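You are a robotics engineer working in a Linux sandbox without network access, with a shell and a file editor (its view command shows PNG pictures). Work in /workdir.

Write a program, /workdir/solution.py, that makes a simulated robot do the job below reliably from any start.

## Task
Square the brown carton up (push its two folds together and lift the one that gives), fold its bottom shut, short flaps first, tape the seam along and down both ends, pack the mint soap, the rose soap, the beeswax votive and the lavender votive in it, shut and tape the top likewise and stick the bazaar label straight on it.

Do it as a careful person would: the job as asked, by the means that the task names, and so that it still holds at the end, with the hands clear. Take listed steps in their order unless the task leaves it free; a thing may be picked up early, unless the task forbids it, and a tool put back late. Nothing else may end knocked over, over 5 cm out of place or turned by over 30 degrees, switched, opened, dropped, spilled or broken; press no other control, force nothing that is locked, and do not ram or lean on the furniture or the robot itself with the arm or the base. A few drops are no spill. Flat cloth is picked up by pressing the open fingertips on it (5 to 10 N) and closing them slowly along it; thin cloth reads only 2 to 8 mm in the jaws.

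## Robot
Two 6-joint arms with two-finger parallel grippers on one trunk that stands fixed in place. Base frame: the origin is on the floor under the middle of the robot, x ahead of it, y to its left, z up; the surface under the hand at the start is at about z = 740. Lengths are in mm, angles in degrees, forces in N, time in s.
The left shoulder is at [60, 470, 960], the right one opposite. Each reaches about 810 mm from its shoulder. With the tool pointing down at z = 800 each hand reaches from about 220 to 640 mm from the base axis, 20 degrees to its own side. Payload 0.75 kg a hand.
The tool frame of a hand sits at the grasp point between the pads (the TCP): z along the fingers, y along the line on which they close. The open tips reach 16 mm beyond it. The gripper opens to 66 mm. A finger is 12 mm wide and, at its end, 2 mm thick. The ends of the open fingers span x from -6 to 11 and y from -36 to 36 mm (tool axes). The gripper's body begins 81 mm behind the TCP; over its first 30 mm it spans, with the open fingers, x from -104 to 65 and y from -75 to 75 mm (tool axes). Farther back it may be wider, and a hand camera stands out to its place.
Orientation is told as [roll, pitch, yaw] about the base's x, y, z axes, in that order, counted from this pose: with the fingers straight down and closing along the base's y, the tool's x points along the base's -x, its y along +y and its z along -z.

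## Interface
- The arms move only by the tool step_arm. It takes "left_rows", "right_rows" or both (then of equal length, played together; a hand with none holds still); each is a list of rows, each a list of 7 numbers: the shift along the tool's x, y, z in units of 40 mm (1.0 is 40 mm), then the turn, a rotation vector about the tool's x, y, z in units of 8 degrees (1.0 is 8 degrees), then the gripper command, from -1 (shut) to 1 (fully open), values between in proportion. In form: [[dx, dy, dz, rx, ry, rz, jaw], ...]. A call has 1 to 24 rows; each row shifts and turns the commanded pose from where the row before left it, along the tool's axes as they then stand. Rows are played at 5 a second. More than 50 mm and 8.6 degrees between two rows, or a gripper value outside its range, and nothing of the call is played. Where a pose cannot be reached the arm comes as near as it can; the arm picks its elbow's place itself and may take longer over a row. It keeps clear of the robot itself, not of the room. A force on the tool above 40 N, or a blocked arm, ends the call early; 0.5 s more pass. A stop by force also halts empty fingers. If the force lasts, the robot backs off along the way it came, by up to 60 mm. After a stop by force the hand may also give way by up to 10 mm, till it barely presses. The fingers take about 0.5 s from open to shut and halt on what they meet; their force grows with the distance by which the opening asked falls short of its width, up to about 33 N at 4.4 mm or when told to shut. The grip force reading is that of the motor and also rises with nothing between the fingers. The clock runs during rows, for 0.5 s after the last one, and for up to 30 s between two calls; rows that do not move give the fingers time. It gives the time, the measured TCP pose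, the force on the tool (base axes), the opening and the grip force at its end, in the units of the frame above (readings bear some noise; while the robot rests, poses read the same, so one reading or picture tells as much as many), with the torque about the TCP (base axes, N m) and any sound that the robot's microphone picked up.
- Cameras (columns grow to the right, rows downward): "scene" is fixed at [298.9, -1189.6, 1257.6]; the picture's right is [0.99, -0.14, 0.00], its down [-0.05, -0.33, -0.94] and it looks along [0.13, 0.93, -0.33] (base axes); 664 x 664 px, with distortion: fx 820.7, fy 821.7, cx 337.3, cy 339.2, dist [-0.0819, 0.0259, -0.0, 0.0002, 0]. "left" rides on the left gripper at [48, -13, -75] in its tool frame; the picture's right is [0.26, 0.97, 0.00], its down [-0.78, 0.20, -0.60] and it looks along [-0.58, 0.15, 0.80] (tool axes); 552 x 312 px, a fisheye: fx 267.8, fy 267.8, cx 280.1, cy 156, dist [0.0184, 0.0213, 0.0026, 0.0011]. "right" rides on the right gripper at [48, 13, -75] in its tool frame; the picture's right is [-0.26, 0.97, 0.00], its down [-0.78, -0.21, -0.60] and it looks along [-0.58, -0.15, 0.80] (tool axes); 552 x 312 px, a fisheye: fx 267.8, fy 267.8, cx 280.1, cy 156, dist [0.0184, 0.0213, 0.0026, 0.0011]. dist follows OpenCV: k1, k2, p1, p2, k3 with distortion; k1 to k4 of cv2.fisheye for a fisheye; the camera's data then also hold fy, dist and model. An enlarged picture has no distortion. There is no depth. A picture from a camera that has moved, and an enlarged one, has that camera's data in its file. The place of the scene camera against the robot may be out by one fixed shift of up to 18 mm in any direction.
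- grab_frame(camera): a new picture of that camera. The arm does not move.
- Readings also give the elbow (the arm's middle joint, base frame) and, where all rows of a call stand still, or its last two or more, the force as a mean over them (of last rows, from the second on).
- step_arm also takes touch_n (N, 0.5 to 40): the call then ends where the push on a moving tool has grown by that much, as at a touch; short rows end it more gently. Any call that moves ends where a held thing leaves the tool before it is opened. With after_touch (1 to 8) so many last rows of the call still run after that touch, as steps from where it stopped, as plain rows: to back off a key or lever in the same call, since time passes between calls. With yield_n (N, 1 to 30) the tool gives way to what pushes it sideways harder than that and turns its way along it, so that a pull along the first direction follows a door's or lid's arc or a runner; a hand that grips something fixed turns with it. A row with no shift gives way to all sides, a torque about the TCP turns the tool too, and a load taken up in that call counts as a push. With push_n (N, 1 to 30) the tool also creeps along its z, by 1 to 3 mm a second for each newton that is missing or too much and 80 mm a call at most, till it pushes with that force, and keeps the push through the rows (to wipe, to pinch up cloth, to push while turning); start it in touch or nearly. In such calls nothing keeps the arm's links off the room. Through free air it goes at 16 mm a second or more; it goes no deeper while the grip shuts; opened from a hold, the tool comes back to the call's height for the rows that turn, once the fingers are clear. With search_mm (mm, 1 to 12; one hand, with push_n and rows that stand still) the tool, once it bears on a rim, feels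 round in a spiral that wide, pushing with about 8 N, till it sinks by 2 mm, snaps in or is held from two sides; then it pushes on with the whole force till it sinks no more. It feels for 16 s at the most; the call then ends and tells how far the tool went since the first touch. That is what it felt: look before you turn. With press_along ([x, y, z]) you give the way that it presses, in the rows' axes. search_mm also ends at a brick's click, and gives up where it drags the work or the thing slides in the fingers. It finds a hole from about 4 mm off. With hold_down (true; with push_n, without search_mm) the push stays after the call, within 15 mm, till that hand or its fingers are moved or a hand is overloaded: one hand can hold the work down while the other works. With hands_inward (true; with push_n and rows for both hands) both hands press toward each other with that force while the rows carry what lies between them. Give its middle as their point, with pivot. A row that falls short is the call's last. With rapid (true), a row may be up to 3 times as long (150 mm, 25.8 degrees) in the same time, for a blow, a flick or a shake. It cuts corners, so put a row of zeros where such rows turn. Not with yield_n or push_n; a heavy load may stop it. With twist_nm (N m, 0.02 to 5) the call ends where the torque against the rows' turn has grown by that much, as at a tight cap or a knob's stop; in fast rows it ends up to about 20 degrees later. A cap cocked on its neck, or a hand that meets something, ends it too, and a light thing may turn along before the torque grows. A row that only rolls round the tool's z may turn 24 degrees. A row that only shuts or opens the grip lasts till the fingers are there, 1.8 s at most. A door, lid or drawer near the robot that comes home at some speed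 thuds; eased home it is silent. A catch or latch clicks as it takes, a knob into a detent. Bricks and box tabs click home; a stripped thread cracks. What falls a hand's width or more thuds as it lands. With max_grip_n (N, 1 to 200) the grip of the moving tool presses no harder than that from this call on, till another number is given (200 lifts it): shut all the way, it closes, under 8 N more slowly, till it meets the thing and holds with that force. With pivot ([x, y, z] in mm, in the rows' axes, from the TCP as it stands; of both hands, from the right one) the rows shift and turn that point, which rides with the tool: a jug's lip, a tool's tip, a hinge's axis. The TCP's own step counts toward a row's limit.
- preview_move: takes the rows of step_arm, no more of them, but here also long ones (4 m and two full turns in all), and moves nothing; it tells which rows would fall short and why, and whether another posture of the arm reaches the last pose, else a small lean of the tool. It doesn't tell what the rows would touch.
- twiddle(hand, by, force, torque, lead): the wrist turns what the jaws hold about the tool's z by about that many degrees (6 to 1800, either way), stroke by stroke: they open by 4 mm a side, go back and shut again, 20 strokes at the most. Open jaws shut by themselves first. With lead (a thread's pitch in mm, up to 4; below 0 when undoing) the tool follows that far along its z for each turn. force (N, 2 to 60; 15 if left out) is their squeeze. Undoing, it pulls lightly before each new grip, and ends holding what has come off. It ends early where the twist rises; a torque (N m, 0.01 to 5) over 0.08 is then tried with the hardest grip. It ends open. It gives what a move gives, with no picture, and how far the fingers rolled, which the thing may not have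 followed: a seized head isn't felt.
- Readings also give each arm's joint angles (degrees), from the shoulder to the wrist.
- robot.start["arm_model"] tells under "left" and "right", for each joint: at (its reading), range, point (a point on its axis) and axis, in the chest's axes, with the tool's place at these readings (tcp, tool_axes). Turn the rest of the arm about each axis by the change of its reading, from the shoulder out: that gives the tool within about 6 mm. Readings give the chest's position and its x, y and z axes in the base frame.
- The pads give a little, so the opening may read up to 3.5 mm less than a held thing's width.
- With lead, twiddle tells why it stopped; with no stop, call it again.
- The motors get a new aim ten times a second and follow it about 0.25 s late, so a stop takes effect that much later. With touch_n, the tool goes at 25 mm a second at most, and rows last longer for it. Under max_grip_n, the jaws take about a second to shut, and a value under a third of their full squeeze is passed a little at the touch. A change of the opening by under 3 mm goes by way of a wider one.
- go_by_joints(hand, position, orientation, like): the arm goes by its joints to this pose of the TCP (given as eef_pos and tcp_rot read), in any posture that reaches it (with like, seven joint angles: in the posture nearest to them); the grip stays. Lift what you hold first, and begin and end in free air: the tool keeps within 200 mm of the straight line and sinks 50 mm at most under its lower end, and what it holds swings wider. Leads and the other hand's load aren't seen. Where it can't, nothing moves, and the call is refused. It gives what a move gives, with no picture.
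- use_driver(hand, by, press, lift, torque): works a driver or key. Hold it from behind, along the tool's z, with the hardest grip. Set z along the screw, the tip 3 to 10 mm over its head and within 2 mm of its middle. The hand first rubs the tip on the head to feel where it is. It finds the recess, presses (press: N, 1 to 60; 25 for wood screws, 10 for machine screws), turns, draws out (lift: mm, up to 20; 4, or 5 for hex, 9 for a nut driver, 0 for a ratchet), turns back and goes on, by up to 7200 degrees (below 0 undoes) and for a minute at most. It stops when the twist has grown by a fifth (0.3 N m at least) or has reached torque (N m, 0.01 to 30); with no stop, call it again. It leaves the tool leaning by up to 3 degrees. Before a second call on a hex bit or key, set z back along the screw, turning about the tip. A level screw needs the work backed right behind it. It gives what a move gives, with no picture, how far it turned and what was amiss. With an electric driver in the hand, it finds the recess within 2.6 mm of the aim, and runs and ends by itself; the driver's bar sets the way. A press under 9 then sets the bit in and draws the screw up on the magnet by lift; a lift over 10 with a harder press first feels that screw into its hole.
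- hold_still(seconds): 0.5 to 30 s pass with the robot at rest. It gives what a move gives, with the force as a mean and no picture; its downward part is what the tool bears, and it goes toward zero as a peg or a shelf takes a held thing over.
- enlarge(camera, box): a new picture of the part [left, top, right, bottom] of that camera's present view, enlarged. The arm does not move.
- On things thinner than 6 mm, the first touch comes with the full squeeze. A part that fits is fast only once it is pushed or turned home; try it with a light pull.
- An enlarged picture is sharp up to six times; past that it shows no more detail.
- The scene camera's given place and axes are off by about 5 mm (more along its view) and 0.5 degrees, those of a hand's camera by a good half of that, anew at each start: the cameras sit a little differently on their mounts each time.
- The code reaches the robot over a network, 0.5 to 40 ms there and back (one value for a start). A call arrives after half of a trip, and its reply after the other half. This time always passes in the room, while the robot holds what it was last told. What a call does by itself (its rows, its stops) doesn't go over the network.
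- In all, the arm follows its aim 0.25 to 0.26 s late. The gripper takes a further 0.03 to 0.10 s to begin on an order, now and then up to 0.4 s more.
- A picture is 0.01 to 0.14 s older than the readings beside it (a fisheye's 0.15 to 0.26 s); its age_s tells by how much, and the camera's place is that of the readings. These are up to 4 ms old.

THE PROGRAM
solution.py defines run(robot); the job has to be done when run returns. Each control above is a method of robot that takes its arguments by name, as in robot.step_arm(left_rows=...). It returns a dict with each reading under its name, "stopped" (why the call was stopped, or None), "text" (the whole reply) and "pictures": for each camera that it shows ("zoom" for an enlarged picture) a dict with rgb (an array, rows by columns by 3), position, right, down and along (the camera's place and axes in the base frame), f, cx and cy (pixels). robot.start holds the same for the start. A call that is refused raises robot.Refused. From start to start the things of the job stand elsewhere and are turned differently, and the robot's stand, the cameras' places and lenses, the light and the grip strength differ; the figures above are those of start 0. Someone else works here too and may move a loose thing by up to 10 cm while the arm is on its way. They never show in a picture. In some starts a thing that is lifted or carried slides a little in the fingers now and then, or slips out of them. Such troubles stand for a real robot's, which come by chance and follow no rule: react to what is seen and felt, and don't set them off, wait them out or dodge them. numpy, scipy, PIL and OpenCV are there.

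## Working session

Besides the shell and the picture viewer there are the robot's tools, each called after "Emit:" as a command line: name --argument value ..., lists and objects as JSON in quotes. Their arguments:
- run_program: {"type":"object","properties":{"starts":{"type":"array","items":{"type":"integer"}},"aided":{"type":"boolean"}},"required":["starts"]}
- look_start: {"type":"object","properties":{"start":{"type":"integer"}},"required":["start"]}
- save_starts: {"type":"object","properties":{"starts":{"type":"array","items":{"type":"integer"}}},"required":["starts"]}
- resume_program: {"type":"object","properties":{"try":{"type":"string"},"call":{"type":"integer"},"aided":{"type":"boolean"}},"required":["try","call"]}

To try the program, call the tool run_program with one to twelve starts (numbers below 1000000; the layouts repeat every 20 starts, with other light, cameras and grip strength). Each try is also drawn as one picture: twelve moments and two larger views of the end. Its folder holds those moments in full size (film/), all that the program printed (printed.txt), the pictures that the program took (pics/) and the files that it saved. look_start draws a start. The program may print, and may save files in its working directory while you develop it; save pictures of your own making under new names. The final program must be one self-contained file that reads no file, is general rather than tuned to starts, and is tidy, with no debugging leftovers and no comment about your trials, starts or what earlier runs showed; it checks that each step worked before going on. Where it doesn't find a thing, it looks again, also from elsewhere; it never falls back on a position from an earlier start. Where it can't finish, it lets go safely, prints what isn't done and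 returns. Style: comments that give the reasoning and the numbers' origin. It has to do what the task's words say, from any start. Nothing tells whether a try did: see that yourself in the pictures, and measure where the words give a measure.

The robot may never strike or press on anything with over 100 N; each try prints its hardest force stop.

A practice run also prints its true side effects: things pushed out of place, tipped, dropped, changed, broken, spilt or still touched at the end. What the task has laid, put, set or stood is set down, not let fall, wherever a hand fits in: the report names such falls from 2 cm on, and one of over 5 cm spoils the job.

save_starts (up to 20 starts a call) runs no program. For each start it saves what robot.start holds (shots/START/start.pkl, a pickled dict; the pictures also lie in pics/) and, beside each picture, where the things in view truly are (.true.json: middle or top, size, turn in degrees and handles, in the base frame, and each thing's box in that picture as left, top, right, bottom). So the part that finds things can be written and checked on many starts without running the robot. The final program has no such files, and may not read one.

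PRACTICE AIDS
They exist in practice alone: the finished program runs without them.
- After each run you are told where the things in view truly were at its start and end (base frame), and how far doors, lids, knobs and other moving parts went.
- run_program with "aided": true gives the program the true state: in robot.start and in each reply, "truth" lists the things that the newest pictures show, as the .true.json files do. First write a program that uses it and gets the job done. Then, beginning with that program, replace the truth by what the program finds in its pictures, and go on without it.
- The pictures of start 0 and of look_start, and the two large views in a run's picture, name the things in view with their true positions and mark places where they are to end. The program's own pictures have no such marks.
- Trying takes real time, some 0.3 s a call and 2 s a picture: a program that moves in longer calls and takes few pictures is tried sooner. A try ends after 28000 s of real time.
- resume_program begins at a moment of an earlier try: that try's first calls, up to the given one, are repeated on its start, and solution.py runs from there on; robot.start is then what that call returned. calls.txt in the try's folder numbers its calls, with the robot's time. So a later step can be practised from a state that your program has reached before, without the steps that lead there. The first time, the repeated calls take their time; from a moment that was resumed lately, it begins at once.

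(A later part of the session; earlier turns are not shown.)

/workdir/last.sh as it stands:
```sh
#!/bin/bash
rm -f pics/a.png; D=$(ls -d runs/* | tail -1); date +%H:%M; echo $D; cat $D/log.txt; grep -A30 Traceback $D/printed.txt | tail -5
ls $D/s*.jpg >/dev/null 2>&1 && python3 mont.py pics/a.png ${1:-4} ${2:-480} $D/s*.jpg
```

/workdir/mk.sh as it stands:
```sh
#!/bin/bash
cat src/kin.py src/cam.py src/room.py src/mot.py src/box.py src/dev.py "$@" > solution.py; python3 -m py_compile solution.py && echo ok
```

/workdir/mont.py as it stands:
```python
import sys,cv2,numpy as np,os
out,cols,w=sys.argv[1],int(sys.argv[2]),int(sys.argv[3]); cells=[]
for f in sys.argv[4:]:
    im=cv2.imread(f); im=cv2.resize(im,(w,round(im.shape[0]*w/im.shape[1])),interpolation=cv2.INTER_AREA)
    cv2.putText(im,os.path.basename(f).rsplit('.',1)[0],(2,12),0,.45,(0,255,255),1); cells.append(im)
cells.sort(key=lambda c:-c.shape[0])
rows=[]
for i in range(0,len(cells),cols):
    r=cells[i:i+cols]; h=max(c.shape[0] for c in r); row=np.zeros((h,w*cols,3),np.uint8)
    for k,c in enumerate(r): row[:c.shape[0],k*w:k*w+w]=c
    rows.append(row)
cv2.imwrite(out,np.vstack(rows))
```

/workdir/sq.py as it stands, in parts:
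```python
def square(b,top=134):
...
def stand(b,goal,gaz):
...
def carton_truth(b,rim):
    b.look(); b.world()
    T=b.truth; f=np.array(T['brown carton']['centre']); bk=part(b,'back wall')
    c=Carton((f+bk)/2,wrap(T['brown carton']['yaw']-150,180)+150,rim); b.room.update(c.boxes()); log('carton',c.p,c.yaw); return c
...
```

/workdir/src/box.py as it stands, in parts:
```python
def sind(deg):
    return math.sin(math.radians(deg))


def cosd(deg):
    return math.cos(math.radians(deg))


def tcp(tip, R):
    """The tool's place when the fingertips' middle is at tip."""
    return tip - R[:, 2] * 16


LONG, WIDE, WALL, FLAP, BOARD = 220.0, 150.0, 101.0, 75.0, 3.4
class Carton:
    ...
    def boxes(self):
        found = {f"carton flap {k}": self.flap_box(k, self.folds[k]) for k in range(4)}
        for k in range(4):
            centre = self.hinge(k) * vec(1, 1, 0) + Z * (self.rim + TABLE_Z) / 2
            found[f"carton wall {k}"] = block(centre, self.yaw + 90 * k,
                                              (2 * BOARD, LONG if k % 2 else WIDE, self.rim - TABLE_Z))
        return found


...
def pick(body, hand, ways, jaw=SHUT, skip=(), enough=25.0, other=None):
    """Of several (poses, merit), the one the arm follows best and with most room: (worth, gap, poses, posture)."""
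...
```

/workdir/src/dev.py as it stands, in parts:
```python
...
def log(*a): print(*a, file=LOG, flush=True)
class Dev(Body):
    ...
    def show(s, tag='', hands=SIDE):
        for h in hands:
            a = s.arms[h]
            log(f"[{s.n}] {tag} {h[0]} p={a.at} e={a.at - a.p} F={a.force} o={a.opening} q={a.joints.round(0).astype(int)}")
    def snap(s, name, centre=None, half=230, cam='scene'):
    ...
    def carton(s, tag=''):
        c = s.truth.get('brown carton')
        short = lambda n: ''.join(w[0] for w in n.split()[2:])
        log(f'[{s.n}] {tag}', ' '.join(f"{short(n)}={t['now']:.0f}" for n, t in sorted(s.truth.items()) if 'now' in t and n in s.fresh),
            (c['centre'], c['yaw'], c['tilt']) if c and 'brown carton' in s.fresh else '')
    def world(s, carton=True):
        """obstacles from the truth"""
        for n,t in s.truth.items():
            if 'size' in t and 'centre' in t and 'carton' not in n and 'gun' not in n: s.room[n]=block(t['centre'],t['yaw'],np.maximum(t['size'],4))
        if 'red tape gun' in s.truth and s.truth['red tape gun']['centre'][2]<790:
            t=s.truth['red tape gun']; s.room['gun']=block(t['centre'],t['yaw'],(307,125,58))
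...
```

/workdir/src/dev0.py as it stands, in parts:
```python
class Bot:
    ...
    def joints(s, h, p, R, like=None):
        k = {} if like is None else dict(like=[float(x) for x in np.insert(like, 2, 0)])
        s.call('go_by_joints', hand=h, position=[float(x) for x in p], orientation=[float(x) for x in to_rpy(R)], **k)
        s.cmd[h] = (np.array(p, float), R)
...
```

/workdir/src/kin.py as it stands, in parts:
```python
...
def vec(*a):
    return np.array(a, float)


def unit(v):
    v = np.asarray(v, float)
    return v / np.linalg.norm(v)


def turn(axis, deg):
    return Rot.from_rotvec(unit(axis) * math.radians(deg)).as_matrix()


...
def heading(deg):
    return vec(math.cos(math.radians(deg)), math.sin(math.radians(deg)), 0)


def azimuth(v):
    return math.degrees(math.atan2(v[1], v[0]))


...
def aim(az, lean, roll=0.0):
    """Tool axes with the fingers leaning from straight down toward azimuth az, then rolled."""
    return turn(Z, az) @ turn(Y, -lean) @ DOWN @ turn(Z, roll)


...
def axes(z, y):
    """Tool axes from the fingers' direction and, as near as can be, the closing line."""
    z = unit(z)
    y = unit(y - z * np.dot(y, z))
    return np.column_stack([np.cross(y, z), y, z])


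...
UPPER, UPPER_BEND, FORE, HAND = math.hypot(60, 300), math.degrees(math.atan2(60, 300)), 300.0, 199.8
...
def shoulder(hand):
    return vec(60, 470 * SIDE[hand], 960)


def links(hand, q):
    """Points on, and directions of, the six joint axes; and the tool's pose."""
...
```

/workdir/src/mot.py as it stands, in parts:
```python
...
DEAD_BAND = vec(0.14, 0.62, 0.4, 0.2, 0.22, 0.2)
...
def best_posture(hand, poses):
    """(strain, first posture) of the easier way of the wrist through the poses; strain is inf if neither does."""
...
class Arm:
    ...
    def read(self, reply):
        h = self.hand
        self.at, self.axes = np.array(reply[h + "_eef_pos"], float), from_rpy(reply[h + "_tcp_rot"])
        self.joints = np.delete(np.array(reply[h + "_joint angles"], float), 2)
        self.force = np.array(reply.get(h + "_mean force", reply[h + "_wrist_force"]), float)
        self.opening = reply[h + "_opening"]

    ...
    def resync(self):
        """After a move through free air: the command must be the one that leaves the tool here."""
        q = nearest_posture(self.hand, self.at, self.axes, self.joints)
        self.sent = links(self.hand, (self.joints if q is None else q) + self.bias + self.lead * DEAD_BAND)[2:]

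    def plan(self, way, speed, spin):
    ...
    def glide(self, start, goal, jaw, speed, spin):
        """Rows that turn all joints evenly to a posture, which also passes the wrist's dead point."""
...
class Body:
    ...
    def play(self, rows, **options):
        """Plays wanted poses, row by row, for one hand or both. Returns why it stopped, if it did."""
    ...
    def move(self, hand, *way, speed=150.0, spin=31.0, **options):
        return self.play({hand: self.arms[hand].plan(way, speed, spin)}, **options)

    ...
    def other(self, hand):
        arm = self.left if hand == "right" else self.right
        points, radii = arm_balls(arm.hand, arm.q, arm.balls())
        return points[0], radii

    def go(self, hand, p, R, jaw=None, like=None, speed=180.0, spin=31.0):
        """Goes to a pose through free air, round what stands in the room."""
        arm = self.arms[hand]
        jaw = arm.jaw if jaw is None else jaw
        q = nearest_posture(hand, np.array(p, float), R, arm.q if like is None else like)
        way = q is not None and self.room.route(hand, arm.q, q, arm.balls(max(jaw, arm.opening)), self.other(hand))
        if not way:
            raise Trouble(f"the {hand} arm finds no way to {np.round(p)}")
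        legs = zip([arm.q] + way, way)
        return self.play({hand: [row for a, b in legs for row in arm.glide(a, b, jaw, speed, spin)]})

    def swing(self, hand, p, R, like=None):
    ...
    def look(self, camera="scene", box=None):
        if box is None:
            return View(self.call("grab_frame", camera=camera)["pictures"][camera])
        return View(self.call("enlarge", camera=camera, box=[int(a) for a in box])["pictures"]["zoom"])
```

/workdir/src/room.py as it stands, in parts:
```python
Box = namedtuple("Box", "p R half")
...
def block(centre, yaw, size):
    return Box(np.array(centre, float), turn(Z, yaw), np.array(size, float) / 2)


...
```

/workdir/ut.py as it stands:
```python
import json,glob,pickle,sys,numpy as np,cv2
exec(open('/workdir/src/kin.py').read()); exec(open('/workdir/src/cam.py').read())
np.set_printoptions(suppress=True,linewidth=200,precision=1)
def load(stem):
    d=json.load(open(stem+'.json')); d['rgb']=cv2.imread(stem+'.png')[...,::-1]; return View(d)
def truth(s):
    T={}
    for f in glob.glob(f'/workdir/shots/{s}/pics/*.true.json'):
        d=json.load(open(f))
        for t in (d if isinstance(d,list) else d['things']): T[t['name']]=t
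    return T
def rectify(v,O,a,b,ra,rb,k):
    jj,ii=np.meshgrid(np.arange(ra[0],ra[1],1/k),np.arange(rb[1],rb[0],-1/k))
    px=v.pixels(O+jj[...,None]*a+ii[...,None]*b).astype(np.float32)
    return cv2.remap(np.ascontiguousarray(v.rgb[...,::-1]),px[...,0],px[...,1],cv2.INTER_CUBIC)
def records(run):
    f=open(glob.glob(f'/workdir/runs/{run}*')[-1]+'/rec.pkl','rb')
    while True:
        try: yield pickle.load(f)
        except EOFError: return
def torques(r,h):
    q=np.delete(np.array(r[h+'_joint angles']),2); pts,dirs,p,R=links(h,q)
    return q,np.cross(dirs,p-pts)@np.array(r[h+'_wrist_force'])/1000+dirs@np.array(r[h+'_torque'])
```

```bash
cd /workdir && python3 - <<'E'
import sys; sys.path.insert(0,'.')
from ut import *
R=list(records('032'))
for t in R[0][3]['truth']:
    if 'carton' in t['name']: print({k:v for k,v in t.items() if k!='box'})
E
python3 -c "
from PIL import Image
import glob
print([f for f in glob.glob('/workdir/pics/*')])"
```

```text
{'name': 'brown carton', 'centre': [476.0, -32.0, 866.0], 'size': [220.0, 101.0, 4.0], 'yaw': 155.0, 'tilt': 90, 'foot_top_z': [816.0, 917.0]}
{'name': 'brown carton inside', 'top': [444.0, -101.0, 911.0], 'size': [208.0, 138.0], 'yaw': 155.0}
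{'name': 'brown carton back bottom flap', 'centre': [387.0, -158.0, 955.0], 'handles': [[354.0, -143.0, 985.0]], 'moves': 'turns', 'axis': [-0.91, 0.42, 0.0], 'pivot': [387.0, -157.0, 917.0], 'now': -1.4, 'shut_open': [90.0, 0.0]}
{'name': 'brown carton right bottom flap', 'centre': [331.0, -47.0, 951.0], 'handles': [[345.0, -27.0, 981.0]], 'moves': 'turns', 'axis': [0.58, 0.81, 0.0], 'pivot': [331.0, -47.0, 913.0], 'now': -0.0, 'shut_open': [90.0, 0.0]}
{'name': 'brown carton back wall', 'centre': [387.0, -157.0, 866.0], 'moves': 'turns', 'axis': [0.0, 0.0, 1.0], 'pivot': [288.0, -109.0, 866.0], 'now': 100.7, 'shut_open': [90.0, 0.0]}
{'name': 'brown carton left bottom flap', 'centre': [533.0, -142.0, 951.0], 'handles': [[519.0, -162.0, 981.0]], 'moves': 'turns', 'axis': [-0.58, -0.81, 0.0], 'pivot': [533.0, -142.0, 913.0], 'now': 0.0, 'shut_open': [90.0, 0.0]}
{'name': 'brown carton front bottom flap', 'centre': [476.0, -32.0, 955.0], 'handles': [[508.0, -47.0, 985.0]], 'moves': 'turns', 'axis': [0.91, -0.42, 0.0], 'pivot': [476.0, -32.0, 917.0], 'now': 0.1, 'shut_open': [90.0, 0.0]}
{'name': 'brown carton right wall', 'centre': [330.0, -47.0, 866.0], 'moves': 'turns', 'axis': [0.0, 0.0, 1.0], 'pivot': [376.0, 13.0, 866.0], 'now': 79.3, 'shut_open': [90.0, 0.0]}
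{'name': 'brown carton left wall', 'centre': [533.0, -142.0, 866.0], 'moves': 'turns', 'axis': [0.0, 0.0, 1.0], 'pivot': [487.0, -202.0, 866.0], 'now': 79.3, 'shut_open': [90.0, 0.0]}
{'name': 'brown carton back top flap', 'centre': [387.0, -157.0, 778.0], 'handles': [[387.0, -156.0, 748.0]], 'moves': 'turns', 'axis': [0.91, -0.42, 0.0], 'pivot': [387.0, -157.0, 816.0], 'now': 0.4, 'shut_open': [90.0, 0.0]}
{'name': 'brown carton right top flap', 'centre': [331.0, -47.0, 782.0], 'handles': [[331.0, -47.0, 752.0]], 'moves': 'turns', 'axis': [-0.58, -0.81, 0.0], 'pivot': [331.0, -47.0, 820.0], 'now': -0.0, 'shut_open': [90.0, 0.0]}
['/workdir/pics/m0.png', '/workdir/pics/a.png', '/workdir/pics/m6.png', '/workdir/pics/m12.png', '/workdir/pics/m18.png', '/workdir/pics/b.png']
```

```bash
cd /workdir && cat > fl.py <<'E'
def flapinfo(b,name):
    t=b.truth['brown carton '+name]; H=np.array(t['pivot'],float); a=unit(t['axis'])
    o=unit(np.cross(Z,a)); return H,o,t['now']
def on(H,o,a,r,off=0): return H+r*(Z*cosd(a)-o*sind(a))+off*(o*cosd(a)+Z*sind(a))
def bend(b,hand,name,top=45,deep=(90,120,150),M=None,r=45):
    b.look(); H,o,a0=flapinfo(b,name); az=azimuth(o); arm=b.arms[hand]; log(name,H,az,a0)
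    def way(roll):
        P=lambda a,rr=r: (tcp(on(H,o,a,rr),aim(az,a,roll)),aim(az,a,roll))
        W=[P(a0,125),P(a0)]+[P(a) for a in np.linspace(a0,top,6)[1:]]
        return W
    opts=[(*best_posture(hand,way(ro)),ro) for ro in (90,-90)]; log(opts)
    _,q,roll=min(opts,key=lambda a:a[0]+(0 if a[1] is None else np.abs(a[1]-arm.q).sum()/1000)); W=way(roll)
    b.go(hand,*W[0],jaw=50,like=q); b.move(hand,W[1],speed=80)
    b.move(hand,(None,None,0),(None,),(None,)); b.show('pinch',[hand]); b.snap('pinch',M,200); b.carton()
    b.move(hand,*W[2:],speed=60,spin=20); b.show('bent',[hand]); b.snap('bent',M,200); b.carton()
    b.move(hand,(None,None,40),(None,),(arm.p-arm.R[:,2]*45,)); b.look(); b.carton('set')
    return H,o,roll
def press(b,hand,name,deep,M,roll,r=55,lean=0):
    b.look(); H,o,a0=flapinfo(b,name); az=azimuth(o); arm=b.arms[hand]
    R=aim(az,lean,roll); P=lambda a,off=3: (tcp(on(H,o,a,r,off),R),R)
    b.move(hand,(vec(*arm.p[:2],H[2]+110),),(P(a0,15)[0]+Z*50,R,0),P(a0,15))
    for d in deep:
        b.move(hand,*[P(a) for a in np.linspace(a0,d,8)],speed=70); b.show('deep',[hand]); b.snap('deep',M,200); b.carton(d)
        a0=max(a0,d-50)
        b.move(hand,*[P(a,6) for a in np.linspace(d,a0,4)],(P(a0,6)[0]+Z*30,),speed=70); b.look(); b.carton('set')
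    b.move(hand,(vec(*arm.p[:2],H[2]+110),))
E
cat > exp.py <<'E'
def run(robot):
    b=Dev(robot); c=carton_truth(b,916); M=c.p+Z*900
    H,o,roll=bend(b,'right','left bottom flap',M=M)
    press(b,'right','left bottom flap',(90,120,150),M,roll)
    H,o,roll=bend(b,'right','right bottom flap',M=M)
    press(b,'right','right bottom flap',(150,),M,roll); b.snap('end',M,200)
E
./mk.sh sq.py fl.py exp.py && python3 dry.py 13 032 1 && cat /tmp/dry/log.txt | cut -c1-220 | grep -v '=0'
```

```text
okTraceback (most recent call last):
  File "/workdir/dry.py", line 44, in <module>
    m=Mock(); G['run'](m); print('dry ok',m.n,'calls',round(m.t),'s')
              ~~~~~~~~^^^
  File "/workdir/solution.py", line 756, in run
    H,o,roll=bend(b,'right','left bottom flap',M=M)
             ~~~~^^^^^^^^^^^^^^^^^^^^^^^^^^^^^^^^^^
  File "/workdir/solution.py", line 740, in bend
    b.go(hand,*W[0],jaw=50,like=q); b.move(hand,W[1],speed=80)
    ~~~~^^^^^^^^^^^^^^^^^^^^^^^^^^
  File "/workdir/solution.py", line 455, in go
    raise Trouble(f"the {hand} arm finds no way to {np.round(p)}")
<run_path>.Trouble: the right arm finds no way to [ 533. -142. 1054.]
```

```bash
cd /workdir && cat /tmp/dry/log.txt; python3 - <<'E'
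from ut import *
for p in [(533,-142,1054),(533,-142,974),(490,-120,956)]:
  for lean in (0,15,30,45):
    R=aim(-35,lean,90); print(p,lean,np.linalg.norm(np.array(p)-R[:,2]*HAND-shoulder('right')))
E
```

```text
carton [431.5 -94.5   0. ] 155.0
left bottom flap [ 533. -142.  913.] -35.60453398043311 0.0
[(inf, None, 90), (inf, None, -90)]
(533, -142, 1054) 0 646.2441024875972
(533, -142, 1054) 15 629.0758602546314
(533, -142, 1054) 30 610.5519868374581
(533, -142, 1054) 45 591.8683829374103
(533, -142, 974) 0 614.0223448702824
(533, -142, 974) 15 596.8397784500422
(533, -142, 974) 30 580.0419196256307
(533, -142, 974) 45 564.8569669748027
(490, -120, 956) 0 587.9945918118635
(490, -120, 956) 15 574.5650945654427
(490, -120, 956) 30 561.8588403287565
(490, -120, 956) 45 550.8199404492173
```

```bash
cd /workdir && cat lay.py; python3 - <<'E'
from ut import *
names=set()
for s in range(20): names|=set(truth(s))
print(sorted(n for n in names if 'carton' not in n))
for s in range(20):
    T=truth(s); g=T.get('red tape gun'); c=T['brown carton inside']; bw=T['brown carton back wall']['centre']; u=heading(c['yaw']); F=np.array(bw)-u*260
    print(s,'Lfold',F[:2].round(),'Rfold',(F+u*370)[:2].round(),'az',c['yaw'],'gun',g and (g['centre'][:2],g['yaw']),'z',bw[2])
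E
```

```text
import json,glob,pickle,numpy as np,cv2
exec(open('src/kin.py').read()); exec(open('src/cam.py').read())
def truth(s):
    T={}
    for f in glob.glob(f'shots/{s}/pics/*.true.json'):
        d=json.load(open(f))
        for t in (d if isinstance(d,list) else d['things']): T[t['name']]=t
    return T
if __name__=='__main__':
  ims=[]
  for s in range(20):
    T=truth(s); st=pickle.load(open(f'shots/{s}/start.pkl','rb')); v=View(st['pictures']['scene'])
    k=0.36; W,H=int(1150*k),int(720*k)
    jj,ii=np.meshgrid(np.arange(W),np.arange(H)); P=np.stack([880-ii/k,400-jj/k,np.full(ii.shape,745.)],-1)
    px=v.pixels(P).astype(np.float32); im=cv2.remap(v.rgb[...,::-1],px[...,0],px[...,1],cv2.INTER_LINEAR).copy()
    to=lambda p:(int((400-p[1])*k),int((880-p[0])*k))
    def rect(c,yaw,a,b,col):
        u=heading(yaw);w=heading(yaw+90);c=np.array(c,float)
        cv2.polylines(im,[np.array([to(c+u*a/2*i+w*b/2*j) for i,j in((1,1),(1,-1),(-1,-1),(-1,1))])],True,col,1)
    for n,t in T.items():
        if 'size' in t and 'centre' in t and 'carton' not in n: rect(t['centre'],t['yaw'],*t['size'][:2],(0,0,255))
    t=T['brown carton inside']; u=heading(t['yaw']); 
    c=np.array(T['brown carton back wall']['centre'])-u*75; rect(c,t['yaw'],370,251,(255,0,0))
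    cv2.putText(im,str(s),(3,18),0,.6,(0,255,255),2)
    for x in(300,400,500,600): cv2.circle(im,to((x,0)),2,(0,0,0),-1);cv2.circle(im,to((x,-470)),2,(0,0,0),-1)
    ims.append(im)
  cv2.imwrite('pics/a.png',np.vstack([np.hstack(ims[i:i+4]) for i in range(0,20,4)]))
['bazaar label', 'beeswax votive', 'label feeder', 'lavender votive', 'mint soap', 'rose soap']
0 Lfold [486.   5.] Rfold [ 441. -362.] az -97.0 gun None z 751.0
1 Lfold [395. -38.] Rfold [ 350. -405.] az -97.0 gun None z 751.0
2 Lfold [524. -36.] Rfold [ 403. -386.] az -109.0 gun None z 751.0
3 Lfold [ 387. -138.] Rfold [ 594. -445.] az -56.0 gun None z 751.0
4 Lfold [405. -72.] Rfold [ 463. -438.] az -81.0 gun None z 751.0
5 Lfold [431. -59.] Rfold [ 424. -429.] az -91.0 gun None z 751.0
6 Lfold [460. -90.] Rfold [ 460. -460.] az -90.0 gun None z 751.0
7 Lfold [400. -32.] Rfold [ 477. -394.] az -78.0 gun None z 751.0
8 Lfold [408. -25.] Rfold [ 564. -361.] az -65.0 gun None z 751.0
9 Lfold [ 339. -132.] Rfold [ 359. -502.] az -87.0 gun None z 751.0
10 Lfold [445. -36.] Rfold [ 425. -406.] az -93.0 gun None z 751.0
11 Lfold [406. -58.] Rfold [ 580. -385.] az -62.0 gun None z 751.0
12 Lfold [460.  10.] Rfold [ 460. -360.] az -90.0 gun None z 751.0
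13 Lfold [460.  60.] Rfold [ 460. -310.] az -90.0 gun None z 751.0
14 Lfold [472. -20.] Rfold [ 523. -386.] az -82.0 gun None z 751.0
15 Lfold [ 310. -209.] Rfold [ 617. -416.] az -34.0 gun None z 751.0
16 Lfold [363.  57.] Rfold [ 396. -312.] az -85.0 gun None z 751.0
17 Lfold [371.  29.] Rfold [ 435. -335.] az -80.0 gun None z 751.0
18 Lfold [385. -41.] Rfold [ 411. -410.] az -86.0 gun None z 751.0
19 Lfold [ 548. -117.] Rfold [ 453. -474.] az -105.0 gun None z 751.0
```

```bash
cd /workdir && python3 lay.py
```

```text
(no output)
```

View /workdir/pics/a.png

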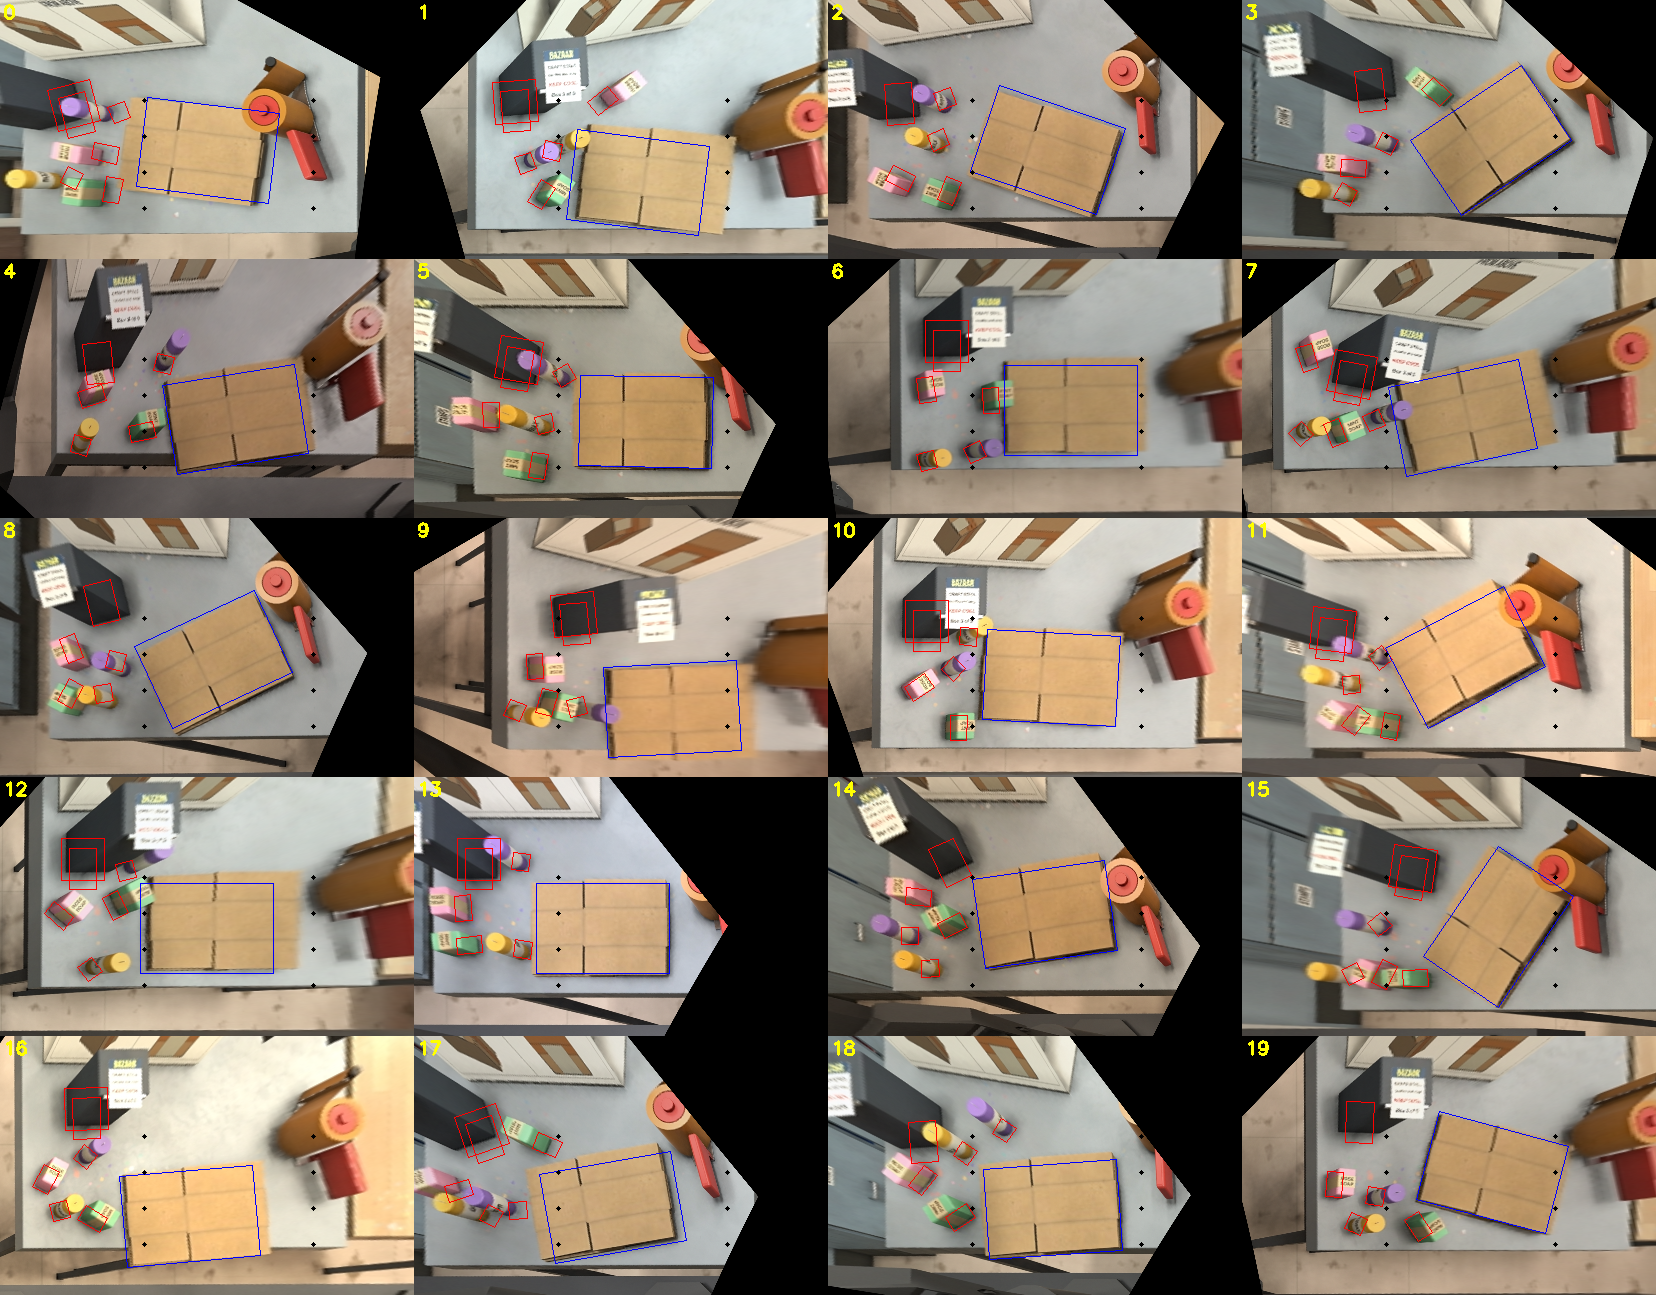

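```bash
cd /workdir && cat > fl.py <<'E'
def flapinfo(b,name):
    t=b.truth['brown carton '+name]; H=np.array(t['pivot'],float); a=unit(t['axis'])
    o=unit(np.cross(Z,a)); return H,o,t['now']
def on(H,o,a,r,off=0): return H+r*(Z*cosd(a)-o*sind(a))+off*(o*cosd(a)+Z*sind(a))
def flaps_room(b,end='bottom'):
    b.look()
    for n in [n for n in b.room if 'carton' in n]: del b.room[n]
    for s in ('left','right','front','back'):
        n=f'{s} {end} flap'
        if 'brown carton '+n not in b.truth: continue
        H,o,a=flapinfo(b,n); w=LONG if s in('front','back') else WIDE; R=turn(Z,azimuth(o))@turn(Y,-a)
        b.room['carton '+n]=Box(H+R@vec(0,0,37.5),R,vec(1.7,w/2,37.5))
        b.room['carton wall '+s]=block(vec(H[0],H[1],(H[2]+740)/2),azimuth(o),(3.4,w,H[2]-740))
def report(hand,plan):
    R=plan[2][0][1]; log(hand,'worth/gap',np.array(plan[:2]),'q',plan[3],'az %.0f lean %.0f'%(azimuth(R[:,2]),math.degrees(math.acos(-R[2,2]))))
def bend(b,hand,name,top=45,M=None,r=45,end='bottom'):
    flaps_room(b,end); H,o,a0=flapinfo(b,name); az=azimuth(o); arm=b.arms[hand]; log(name,H,az,a0); e=np.cross(Z,o)
    def way(roll,beta,s):
        def P(a,rr=r):
            R=aim(az,a,roll)@turn(Y,beta); return tcp(on(H,o,a,rr)+e*s,R),R
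        return [P(a0,110),P(a0)]+[P(a) for a in np.linspace(a0,top,6)[1:]]
    plan=pick(b,hand,[(way(ro,be,s),-abs(be)/10-abs(s)/10) for ro in (90,-90) for be in (0,-15,15,-30,30,-45,45) for s in (0,-25,25)],skip=('carton '+name,),other=b.other(hand))
    report(hand,plan); _,_,W,q=plan
    b.go(hand,*W[0],jaw=50,like=q); b.move(hand,W[1],speed=80)
    b.move(hand,(None,None,0),(None,),(None,)); b.show('pinch',[hand]); b.snap('pinch',M,200); b.carton()
    b.move(hand,*W[2:],speed=60,spin=20); b.show('bent',[hand]); b.snap('bent',M,200); b.carton()
    b.move(hand,(None,None,30),(None,),(arm.p+(Z*cosd(top)-o*sind(top))*45,)); b.look(); b.carton('set')
def press(b,hand,name,deep,M,r=55,end='bottom'):
    flaps_room(b,end); H,o,a0=flapinfo(b,name); arm=b.arms[hand]
    def way(R):
        return [(tcp(on(H,o,a0,r,15),R)+Z*40,R),(tcp(on(H,o,a0,r,15),R),R)]+[(tcp(on(H,o,a,r,3),R),R) for a in np.linspace(a0,max(deep),5)]
    plan=pick(b,hand,[(way(aim(az,le,ro)),-le/10) for az in range(0,360,30) for le in (5,15,25,35) for ro in (0,90,-90,180)],skip=('carton '+name,),other=b.other(hand))
    report(hand,plan); _,_,W,q=plan; R=W[0][1]
    P=lambda a,off=3: (tcp(on(H,o,a,r,off),R),R)
    b.go(hand,*W[0],jaw=0,like=q); b.move(hand,W[1])
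    for d in deep:
        b.move(hand,*[P(a) for a in np.linspace(a0,d,8)],speed=70); b.show('deep',[hand]); b.snap('deep',M,200); b.carton(d)
        a0=max(a0,d-50)
        b.move(hand,*[P(a,6) for a in np.linspace(d,a0,4)],(P(a0,6)[0]+Z*30,),speed=70); b.look(); b.carton('set')
    b.move(hand,(vec(*arm.p[:2],H[2]+70),))
E
cat > exp.py <<'E'
def run(robot):
    b=Dev(robot); b.look(); b.world(); M=vec(432,-95,900)
    bend(b,'right','left bottom flap',M=M)
    press(b,'right','left bottom flap',(90,120,150),M)
    bend(b,'right','right bottom flap',M=M)
    press(b,'right','right bottom flap',(150,),M); b.snap('end',M,200)
E
./mk.sh sq.py fl.py exp.py && time python3 dry.py 13 032 1 ; cat /tmp/dry/log.txt | cut -c1-220 | grep -v '=0'
```

```text
ok
dry ok 44 calls 50 s
left bottom flap [ 533. -142.  913.] -35.60453398043311 0.0
right worth/gap [1.2 6.7] q [ 31.5  29.2  57.5  12.3  65.8 -25.2] az 54 lean 30
right worth/gap [-6.3 -0.8] q [33.7 37.5 42.  -1.  85.6  3.6] az 30 lean 15
right bottom flap [331. -47. 913.] 144.3954660195669 -0.0
right worth/gap [9.8 9.8] q [ 57.4  31.3  48.4  -0.  100.3   3. ] az 0 lean 0
right worth/gap [-0.2  0.3] q [ 60.9  33.7  47.3  -4.4 101.5 -59.9] az -60 lean 5
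real	0m3.567s
user	0m3.223s
sys	0m0.362s
```

Emit:
resume_program --try "031_start13" --call 73 --aided true

```text
start 13: the program ran to its end; ended at 134 s after 45 calls; force stops 0; side effects: none; picture: runs/033_start13/film.png
truly, at the start (base frame, mm): brown carton middle [460.0, -50.0, 742.0], turned -90.0 degrees; mint soap middle [413.0, 246.0, 753.0], turned -174.0 degrees; brown carton inside top [415.0, -50.0, 818.0], turned -90.0 degrees; rose soap middle [516.0, 263.0, 753.0], turned -86.0 degrees; beeswax votive middle [401.0, 97.0, 758.0], turned 82.0 degrees; lavender votive middle [643.0, 102.0, 758.0], turned 173.0 degrees; bazaar label middle [625.0, 220.0, 815.0], turned -90.0 degrees; brown carton front bottom flap middle [371.0, -50.0, 742.0], turned to 0.0 degrees (shut 90.0, open 0.0); brown carton left bottom flap middle [375.0, -15.0, 748.0], turned to 0.0 degrees (shut 90.0, open 0.0); brown carton back bottom flap middle [371.0, -200.0, 751.0], turned to 0.0 degrees (shut 90.0, open 0.0); brown carton left wall middle [460.0, -15.0, 748.0], turned to 2.0 degrees (shut 90.0, open 0.0); brown carton back wall middle [460.0, -200.0, 751.0], turned to 178.0 degrees (shut 90.0, open 0.0); brown carton right bottom flap middle [375.0, -235.0, 744.0], turned to -0.0 degrees (shut 90.0, open 0.0); label feeder middle [651.0, 220.0, 777.0], turned -90.0 degrees; brown carton right wall middle [460.0, -235.0, 744.0], turned to 2.0 degrees (shut 90.0, open 0.0); brown carton left top flap middle [545.0, -15.0, 748.0], turned to 0.0 degrees (shut 90.0, open 0.0)
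truly, at the end (base frame, mm): brown carton middle [481.0, -24.0, 866.0], turned 153.0 degrees; mint soap middle [413.0, 246.0, 753.0], turned -174.0 degrees; brown carton inside top [446.0, -93.0, 911.0], turned 153.0 degrees; rose soap middle [516.0, 263.0, 753.0], turned -86.0 degrees; beeswax votive middle [402.0, 119.0, 758.0], turned 81.0 degrees; bazaar label middle [625.0, 220.0, 815.0], turned -90.0 degrees; brown carton right bottom flap middle [346.0, -43.0, 950.0], turned to 16.9 degrees (shut 90.0, open 0.0); brown carton right wall middle [337.0, -37.0, 866.0], turned to 81.2 degrees (shut 90.0, open 0.0); brown carton back bottom flap middle [392.0, -151.0, 955.0], turned to -1.5 degrees (shut 90.0, open 0.0); brown carton front bottom flap middle [481.0, -23.0, 955.0], turned to -1.4 degrees (shut 90.0, open 0.0); brown carton back wall middle [392.0, -150.0, 866.0], turned to 98.8 degrees (shut 90.0, open 0.0); brown carton right top flap middle [337.0, -36.0, 782.0], turned to -0.0 degrees (shut 90.0, open 0.0); brown carton left bottom flap middle [527.0, -130.0, 950.0], turned to 17.9 degrees (shut 90.0, open 0.0); brown carton back top flap middle [392.0, -150.0, 778.0], turned to -0.5 degrees (shut 90.0, open 0.0); label feeder middle [651.0, 220.0, 777.0], turned -90.0 degrees; brown carton front top flap middle [480.0, -25.0, 778.0], turned to 1.4 degrees (shut 90.0, open 0.0)
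truly, parts that move: brown carton front bottom flap turns from 90 (shut) to 0 (open) degrees: 0 at the start, -5.1 to 0.1 on the way, -1.4 at the end; brown carton left bottom flap turns from 90 (shut) to 0 (open) degrees: 0 at the start, -0.8 to 39.3 on the way, 17.9 at the end; brown carton back bottom flap turns from 90 (shut) to 0 (open) degrees: 0 at the start, -2.2 to 0 on the way, -1.5 at the end; brown carton left wall turns from 90 (shut) to 0 (open) degrees: 2 at the start, 2 to 84 on the way, 81.2 at the end; brown carton back wall turns from 90 (shut) to 0 (open) degrees: 178 at the start, 96 to 178 on the way, 98.8 at the end; brown carton right bottom flap turns from 90 (shut) to 0 (open) degrees: -0 at the start, -0 to 40.4 on the way, 16.9 at the end; brown carton right wall turns from 90 (shut) to 0 (open) degrees: 2 at the start, 2 to 84 on the way, 81.2 at the end; brown carton left top flap turns from 90 (shut) to 0 (open) degrees: 0 at the start, 0 to 0 on the way, 0 at the end
```

```bash
cd /workdir && ./last.sh 4 400 | cut -c1-200
```

```text
19:19
runs/033_start13
left bottom flap [ 533. -142.  913.] -35.60453398043311 0.0
right worth/gap [1.2 6.7] q [ 31.5  29.2  57.5  12.3  65.8 -25.2] az 54 lean 30
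[5] pinch r p=[ 542.9 -128.1  980.9] e=[0.  0.1 9. ] F=[-3.1 -1.6  2.8] o=2.4 q=[ 32  29  69  14  54 -28]
[7]  bbf=-1 bw=101 fbf=0 ftf=0 lbf=-1 ltf=0 lw=79 rbf=-0 rw=79 ([477.0, -32.0, 867.0], 155.0, 90)
[8] bent r p=[506.8 -99.6 968.7] e=[-2.3  4.3 14.1] F=[0.6 1.7 5. ] o=3.2 q=[ 51  25  88 -60  42  23]
[9]  bbf=-1 btf=0 bw=100 fbf=-5 ftf=0 lbf=38 ltf=0 lw=80 rbf=-0 rw=80 ([479.0, -34.0, 866.0], 154.0, 90)
[11] set bbf=-1 btf=0 bw=99 fbf=-1 ftf=0 lbf=17 ltf=0 lw=81 rbf=-0 rw=81 ([455.0, -20.0, 866.0], 157.0, 90)
right worth/gap [-4.8 -3.3] q [37.5 33.8 48.1 -2.  83.3  7.5] az 30 lean 15
[15] deep r p=[ 469.6 -104.   942.2] e=[ 2.5 -1.7 10.7] F=[1.8 0.8 4.4] o=0.1 q=[43 30 71 -4 63 15]
[16] 90 bbf=-1 btf=0 bw=101 fbf=-2 ftf=0 lbf=21 ltf=0 lw=79 rbf=-0 ([402.0, 14.0, 866.0], 156.0, 90)
[18] set bbf=-1 bw=101 fbf=-2 ftf=0 lbf=17 ltf=0 lw=79 rbf=-0 ([401.0, 15.0, 866.0], 156.0, 90)
[19] deep r p=[ 474.9 -105.7  916.7] e=[ 2.8 -0.2 13.1] F=[ 0.1 -0.5  7.3] o=0.1 q=[43 31 74 -4 59 14]
[20] 120 bbf=-1 btf=0 bw=102 fbf=-2 ftf=1 lbf=22 ltf=0 lw=78 rbf=-0 ([399.0, 17.0, 866.0], 155.0, 90)
[22] set bbf=-1 bw=102 fbf=-2 ftf=1 lbf=17 ltf=0 lw=78 rbf=-0 ([397.0, 17.0, 866.0], 155.0, 90)
[23] deep r p=[ 495.5 -114.5  909.7] e=[ 7.4  1.3 27.4] F=[-5.3 -5.9 12.2] o=0.1 q=[40 32 73 -3 56 12]
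[24] 150 bbf=-1 btf=-2 bw=98 fbf=-4 ftf=4 lbf=39 ltf=0 lw=82 rbf=-0 ([422.0, 11.0, 884.0], 151.0, 91)
[26] set bbf=-1 btf=-0 bw=98 fbf=-1 ftf=2 lbf=18 ltf=0 lw=82 rbf=-0 ([401.0, 26.0, 866.0], 150.0, 90)
right bottom flap [258.  22. 913.] 142.32640666016957 -0.0
right worth/gap [5.2 9.2] q [69.  30.5 51.2 -4.3 83.9 16.6] az 52 lean 15
[31] pinch r p=[268.2  39.2 980.2] e=[-2.5  0.7  6.7] F=[-0.5  0.5  3.4] o=2.6 q=[70 29 64 -5 71 18]
[32]  bbf=-1 btf=-0 bw=98 fbf=-1 ftf=2 lbf=18 rbf=0 rtf=-0 rw=82 ([402.0, 26.0, 866.0], 150.0, 90)
[33] bent r p=[307.1  10.7 965.5] e=[ 2.5 -1.7  9.8] F=[0.5 0.6 3.5] o=3.0 q=[ 48  28  80  50  65 -18]
[34]  bbf=-2 bw=96 fbf=-1 ftf=1 lbf=18 lw=84 rbf=40 rtf=-0 rw=84 ([405.0, 27.0, 872.0], 148.0, 91)
[36] set bbf=-1 bw=98 fbf=-1 ftf=1 lbf=18 lw=82 rbf=16 rtf=-0 rw=82 ([427.0, 12.0, 866.0], 149.0, 90)
right worth/gap [-6.6 -0.8] q [ 66.9  37.1  41.   -4.7  99.9 -24. ] az 0 lean 5
[40] deep r p=[308.9  -6.2 904.3] e=[ 4.   1.9 21.5] F=[-2.5 -4.6 14.6] o=0.1 q=[ 64  35  69  -6  72 -24]
[41] 150 bbf=-2 btf=-1 bw=99 fbf=-1 ftf=2 lbf=18 rbf=29 rtf=-0 rw=81 ([468.0, -14.0, 876.0], 153.0, 89)
[43] set bbf=-2 btf=-0 bw=99 fbf=-1 ftf=1 lbf=18 lw=81 rbf=17 rtf=-0 rw=81 ([481.0, -24.0, 866.0], 153.0, 90)
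```

View /workdir/pics/a.png

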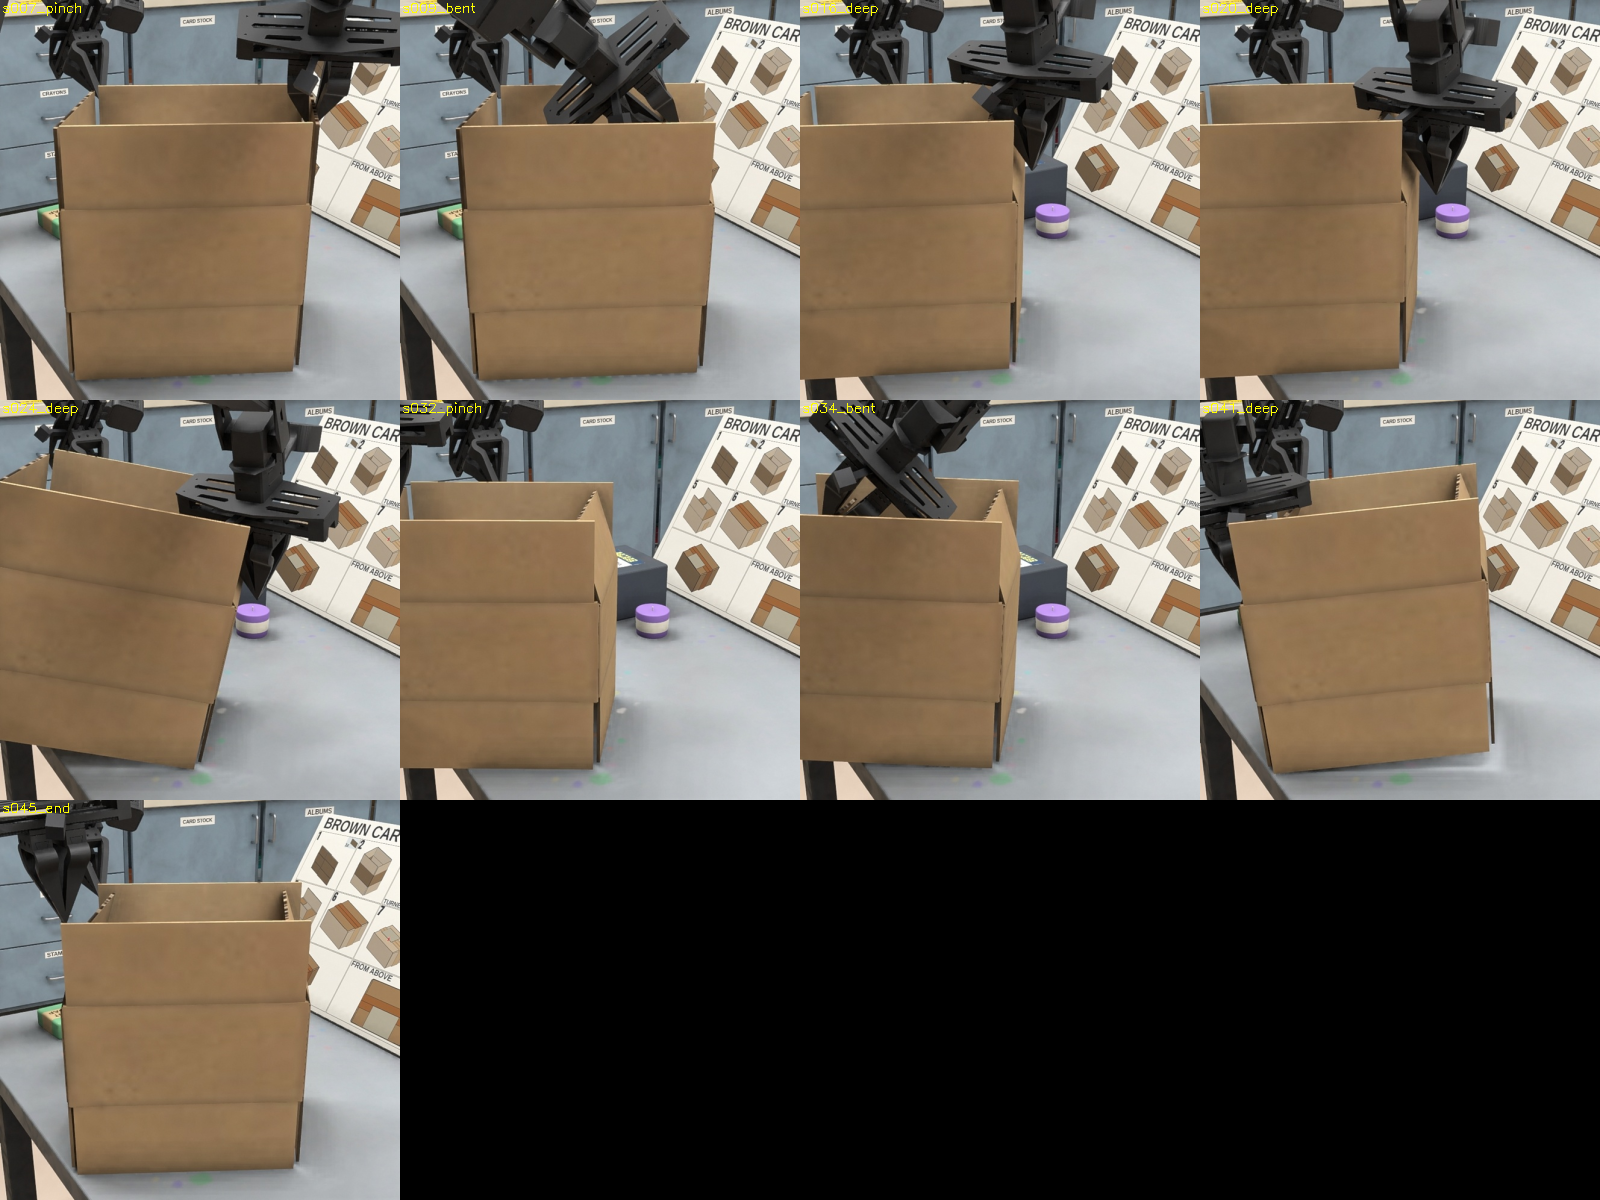

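```bash
cd /workdir
python3 - <<'E'
s=open('src/mot.py').read()
s=s.replace('''        self.sent = links(self.hand, (self.joints if q is None else q) + self.bias + self.lead * DEAD_BAND)[2:]
''','''        self.p, self.R, self.q = self.at.copy(), self.axes.copy(), self.joints.copy() if q is None else q
        self.sent = links(self.hand, self.q + self.bias + self.lead * DEAD_BAND)[2:]
''')
s=s.replace('''        return self.play({hand: [row for a, b in legs for row in arm.glide(a, b, jaw, speed, spin)]})
''','''        stop = self.play({hand: [row for a, b in legs for row in arm.glide(a, b, jaw, speed, spin)]})
        if not stop and np.linalg.norm(arm.at - arm.p) > 3:
            arm.resync()
        return stop
''')
open('src/mot.py','w').write(s)
E
cat >> fl.py <<'E'
def fork(b,hand,name,tau=40,last=100,M=None,r=48,end='bottom'):
    flaps_room(b,end); H,o,a0=flapinfo(b,name); az=azimuth(o); arm=b.arms[hand]; log(name,H,az,a0); e=np.cross(Z,o)
    def way(roll,beta,s,tend):
        def P(a,t,rr=r,jaw=0):
            R=aim(az,t,roll)@turn(Y,beta); n=o*cosd(t)+Z*sind(t)
            return tcp(on(H,o,a,rr,1.7)-n*max(jaw,3.4)/2+e*s,R),R,jaw
        W=[P(a0,a0,110),P(a0,a0)]+[P(a,a) for a in np.linspace(a0,tau,4)[1:]]
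        for k in np.linspace(0,1,9)[1:]:
            a=tau+(last-tau)*k; t=tau+(tend-tau)*k
            W.append(P(a,t,jaw=3+(75-r)*sind(min(a-t,90))+8*k**3))
        return W
    ways={(ro,be,s,te):way(ro,be,s,te) for ro in (90,-90) for be in (0,-10,10,-20,20) for s in (0,-15,15) for te in (10,25)}
    plan=pick(b,hand,[([w[:2] for w in W],-abs(k[1])/10-abs(k[2])/10-k[3]/20) for k,W in ways.items()],skip=('carton '+name,'carton wall')+tuple('carton '+n for n in ('left','right') if name[0] in 'fb'),other=b.other(hand))
    report(hand,plan); _,_,W,q=plan; key,W=next((k,V) for k,V in ways.items() if V[0][0] is W[0][0]); log(key)
    b.go(hand,*W[0][:2],jaw=50,like=q); b.move(hand,W[1][:2],speed=80)
    b.move(hand,(None,None,0),(None,),(None,)); b.show('pinch',[hand])
    b.move(hand,*W[2:5],speed=60,spin=25); b.look(); b.carton('bent')
    b.move(hand,*W[5:9],speed=60,spin=30); b.snap('mid',M,200); b.carton('mid')
    b.move(hand,*W[9:],speed=60,spin=30); b.show('down',[hand]); b.snap('down',M,200); b.carton('down')
    b.move(hand,(arm.p+Z*30+o*3,),(arm.p+Z*60+o*10,),(arm.p+Z*100+o*10,),speed=80); b.look(); b.carton('set')
def squeeze(b,hand,name,M,gaps=(40,28),end='bottom'):
    flaps_room(b,end); H,o,a0=flapinfo(b,name); az=azimuth(o); arm=b.arms[hand]; e=np.cross(Z,o)
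    def way(roll,beta,s,t):
        R=aim(az,t,roll)@turn(Y,beta); P=lambda x,z:(tcp(H-o*x+Z*z+e*s,R),R)
        return [P(15,75),P(15,30),P(20,0),P(20,-20),P(17,-30),P(12,-40)]
    plan=pick(b,hand,[(way(ro,be,s,t),-abs(be)/10-abs(s)/10) for ro in (90,-90) for be in (0,-10,10,-20,20) for s in (0,-15,15) for t in (0,)],jaw=66,skip=('carton '+name,'carton wall'),other=b.other(hand))
    report(hand,plan); _,_,W,q=plan
    b.go(hand,*W[0],jaw=66,like=q); b.move(hand,*W[1:4],speed=70); b.snap('sq0',M,200); b.carton()
    for w,g in zip(W[4:],gaps):
        b.move(hand,(*w,g),(None,),(None,),speed=70); b.show('sq',[hand]); b.snap('sq',M,200); b.carton()
    b.move(hand,(*W[3],66),W[0],speed=70); b.look(); b.carton('set')
E
cat > exp.py <<'E'
def run(robot):
    b=Dev(robot); square(b); stand(b,(420,-190),170); M=vec(420,-190,900)
    for n in ('left bottom flap','right bottom flap'):
        fork(b,'right',n,M=M); squeeze(b,'right',n,M)
    b.snap('end',M,200)
E
./mk.sh sq.py fl.py exp.py
```

```text
ok
```

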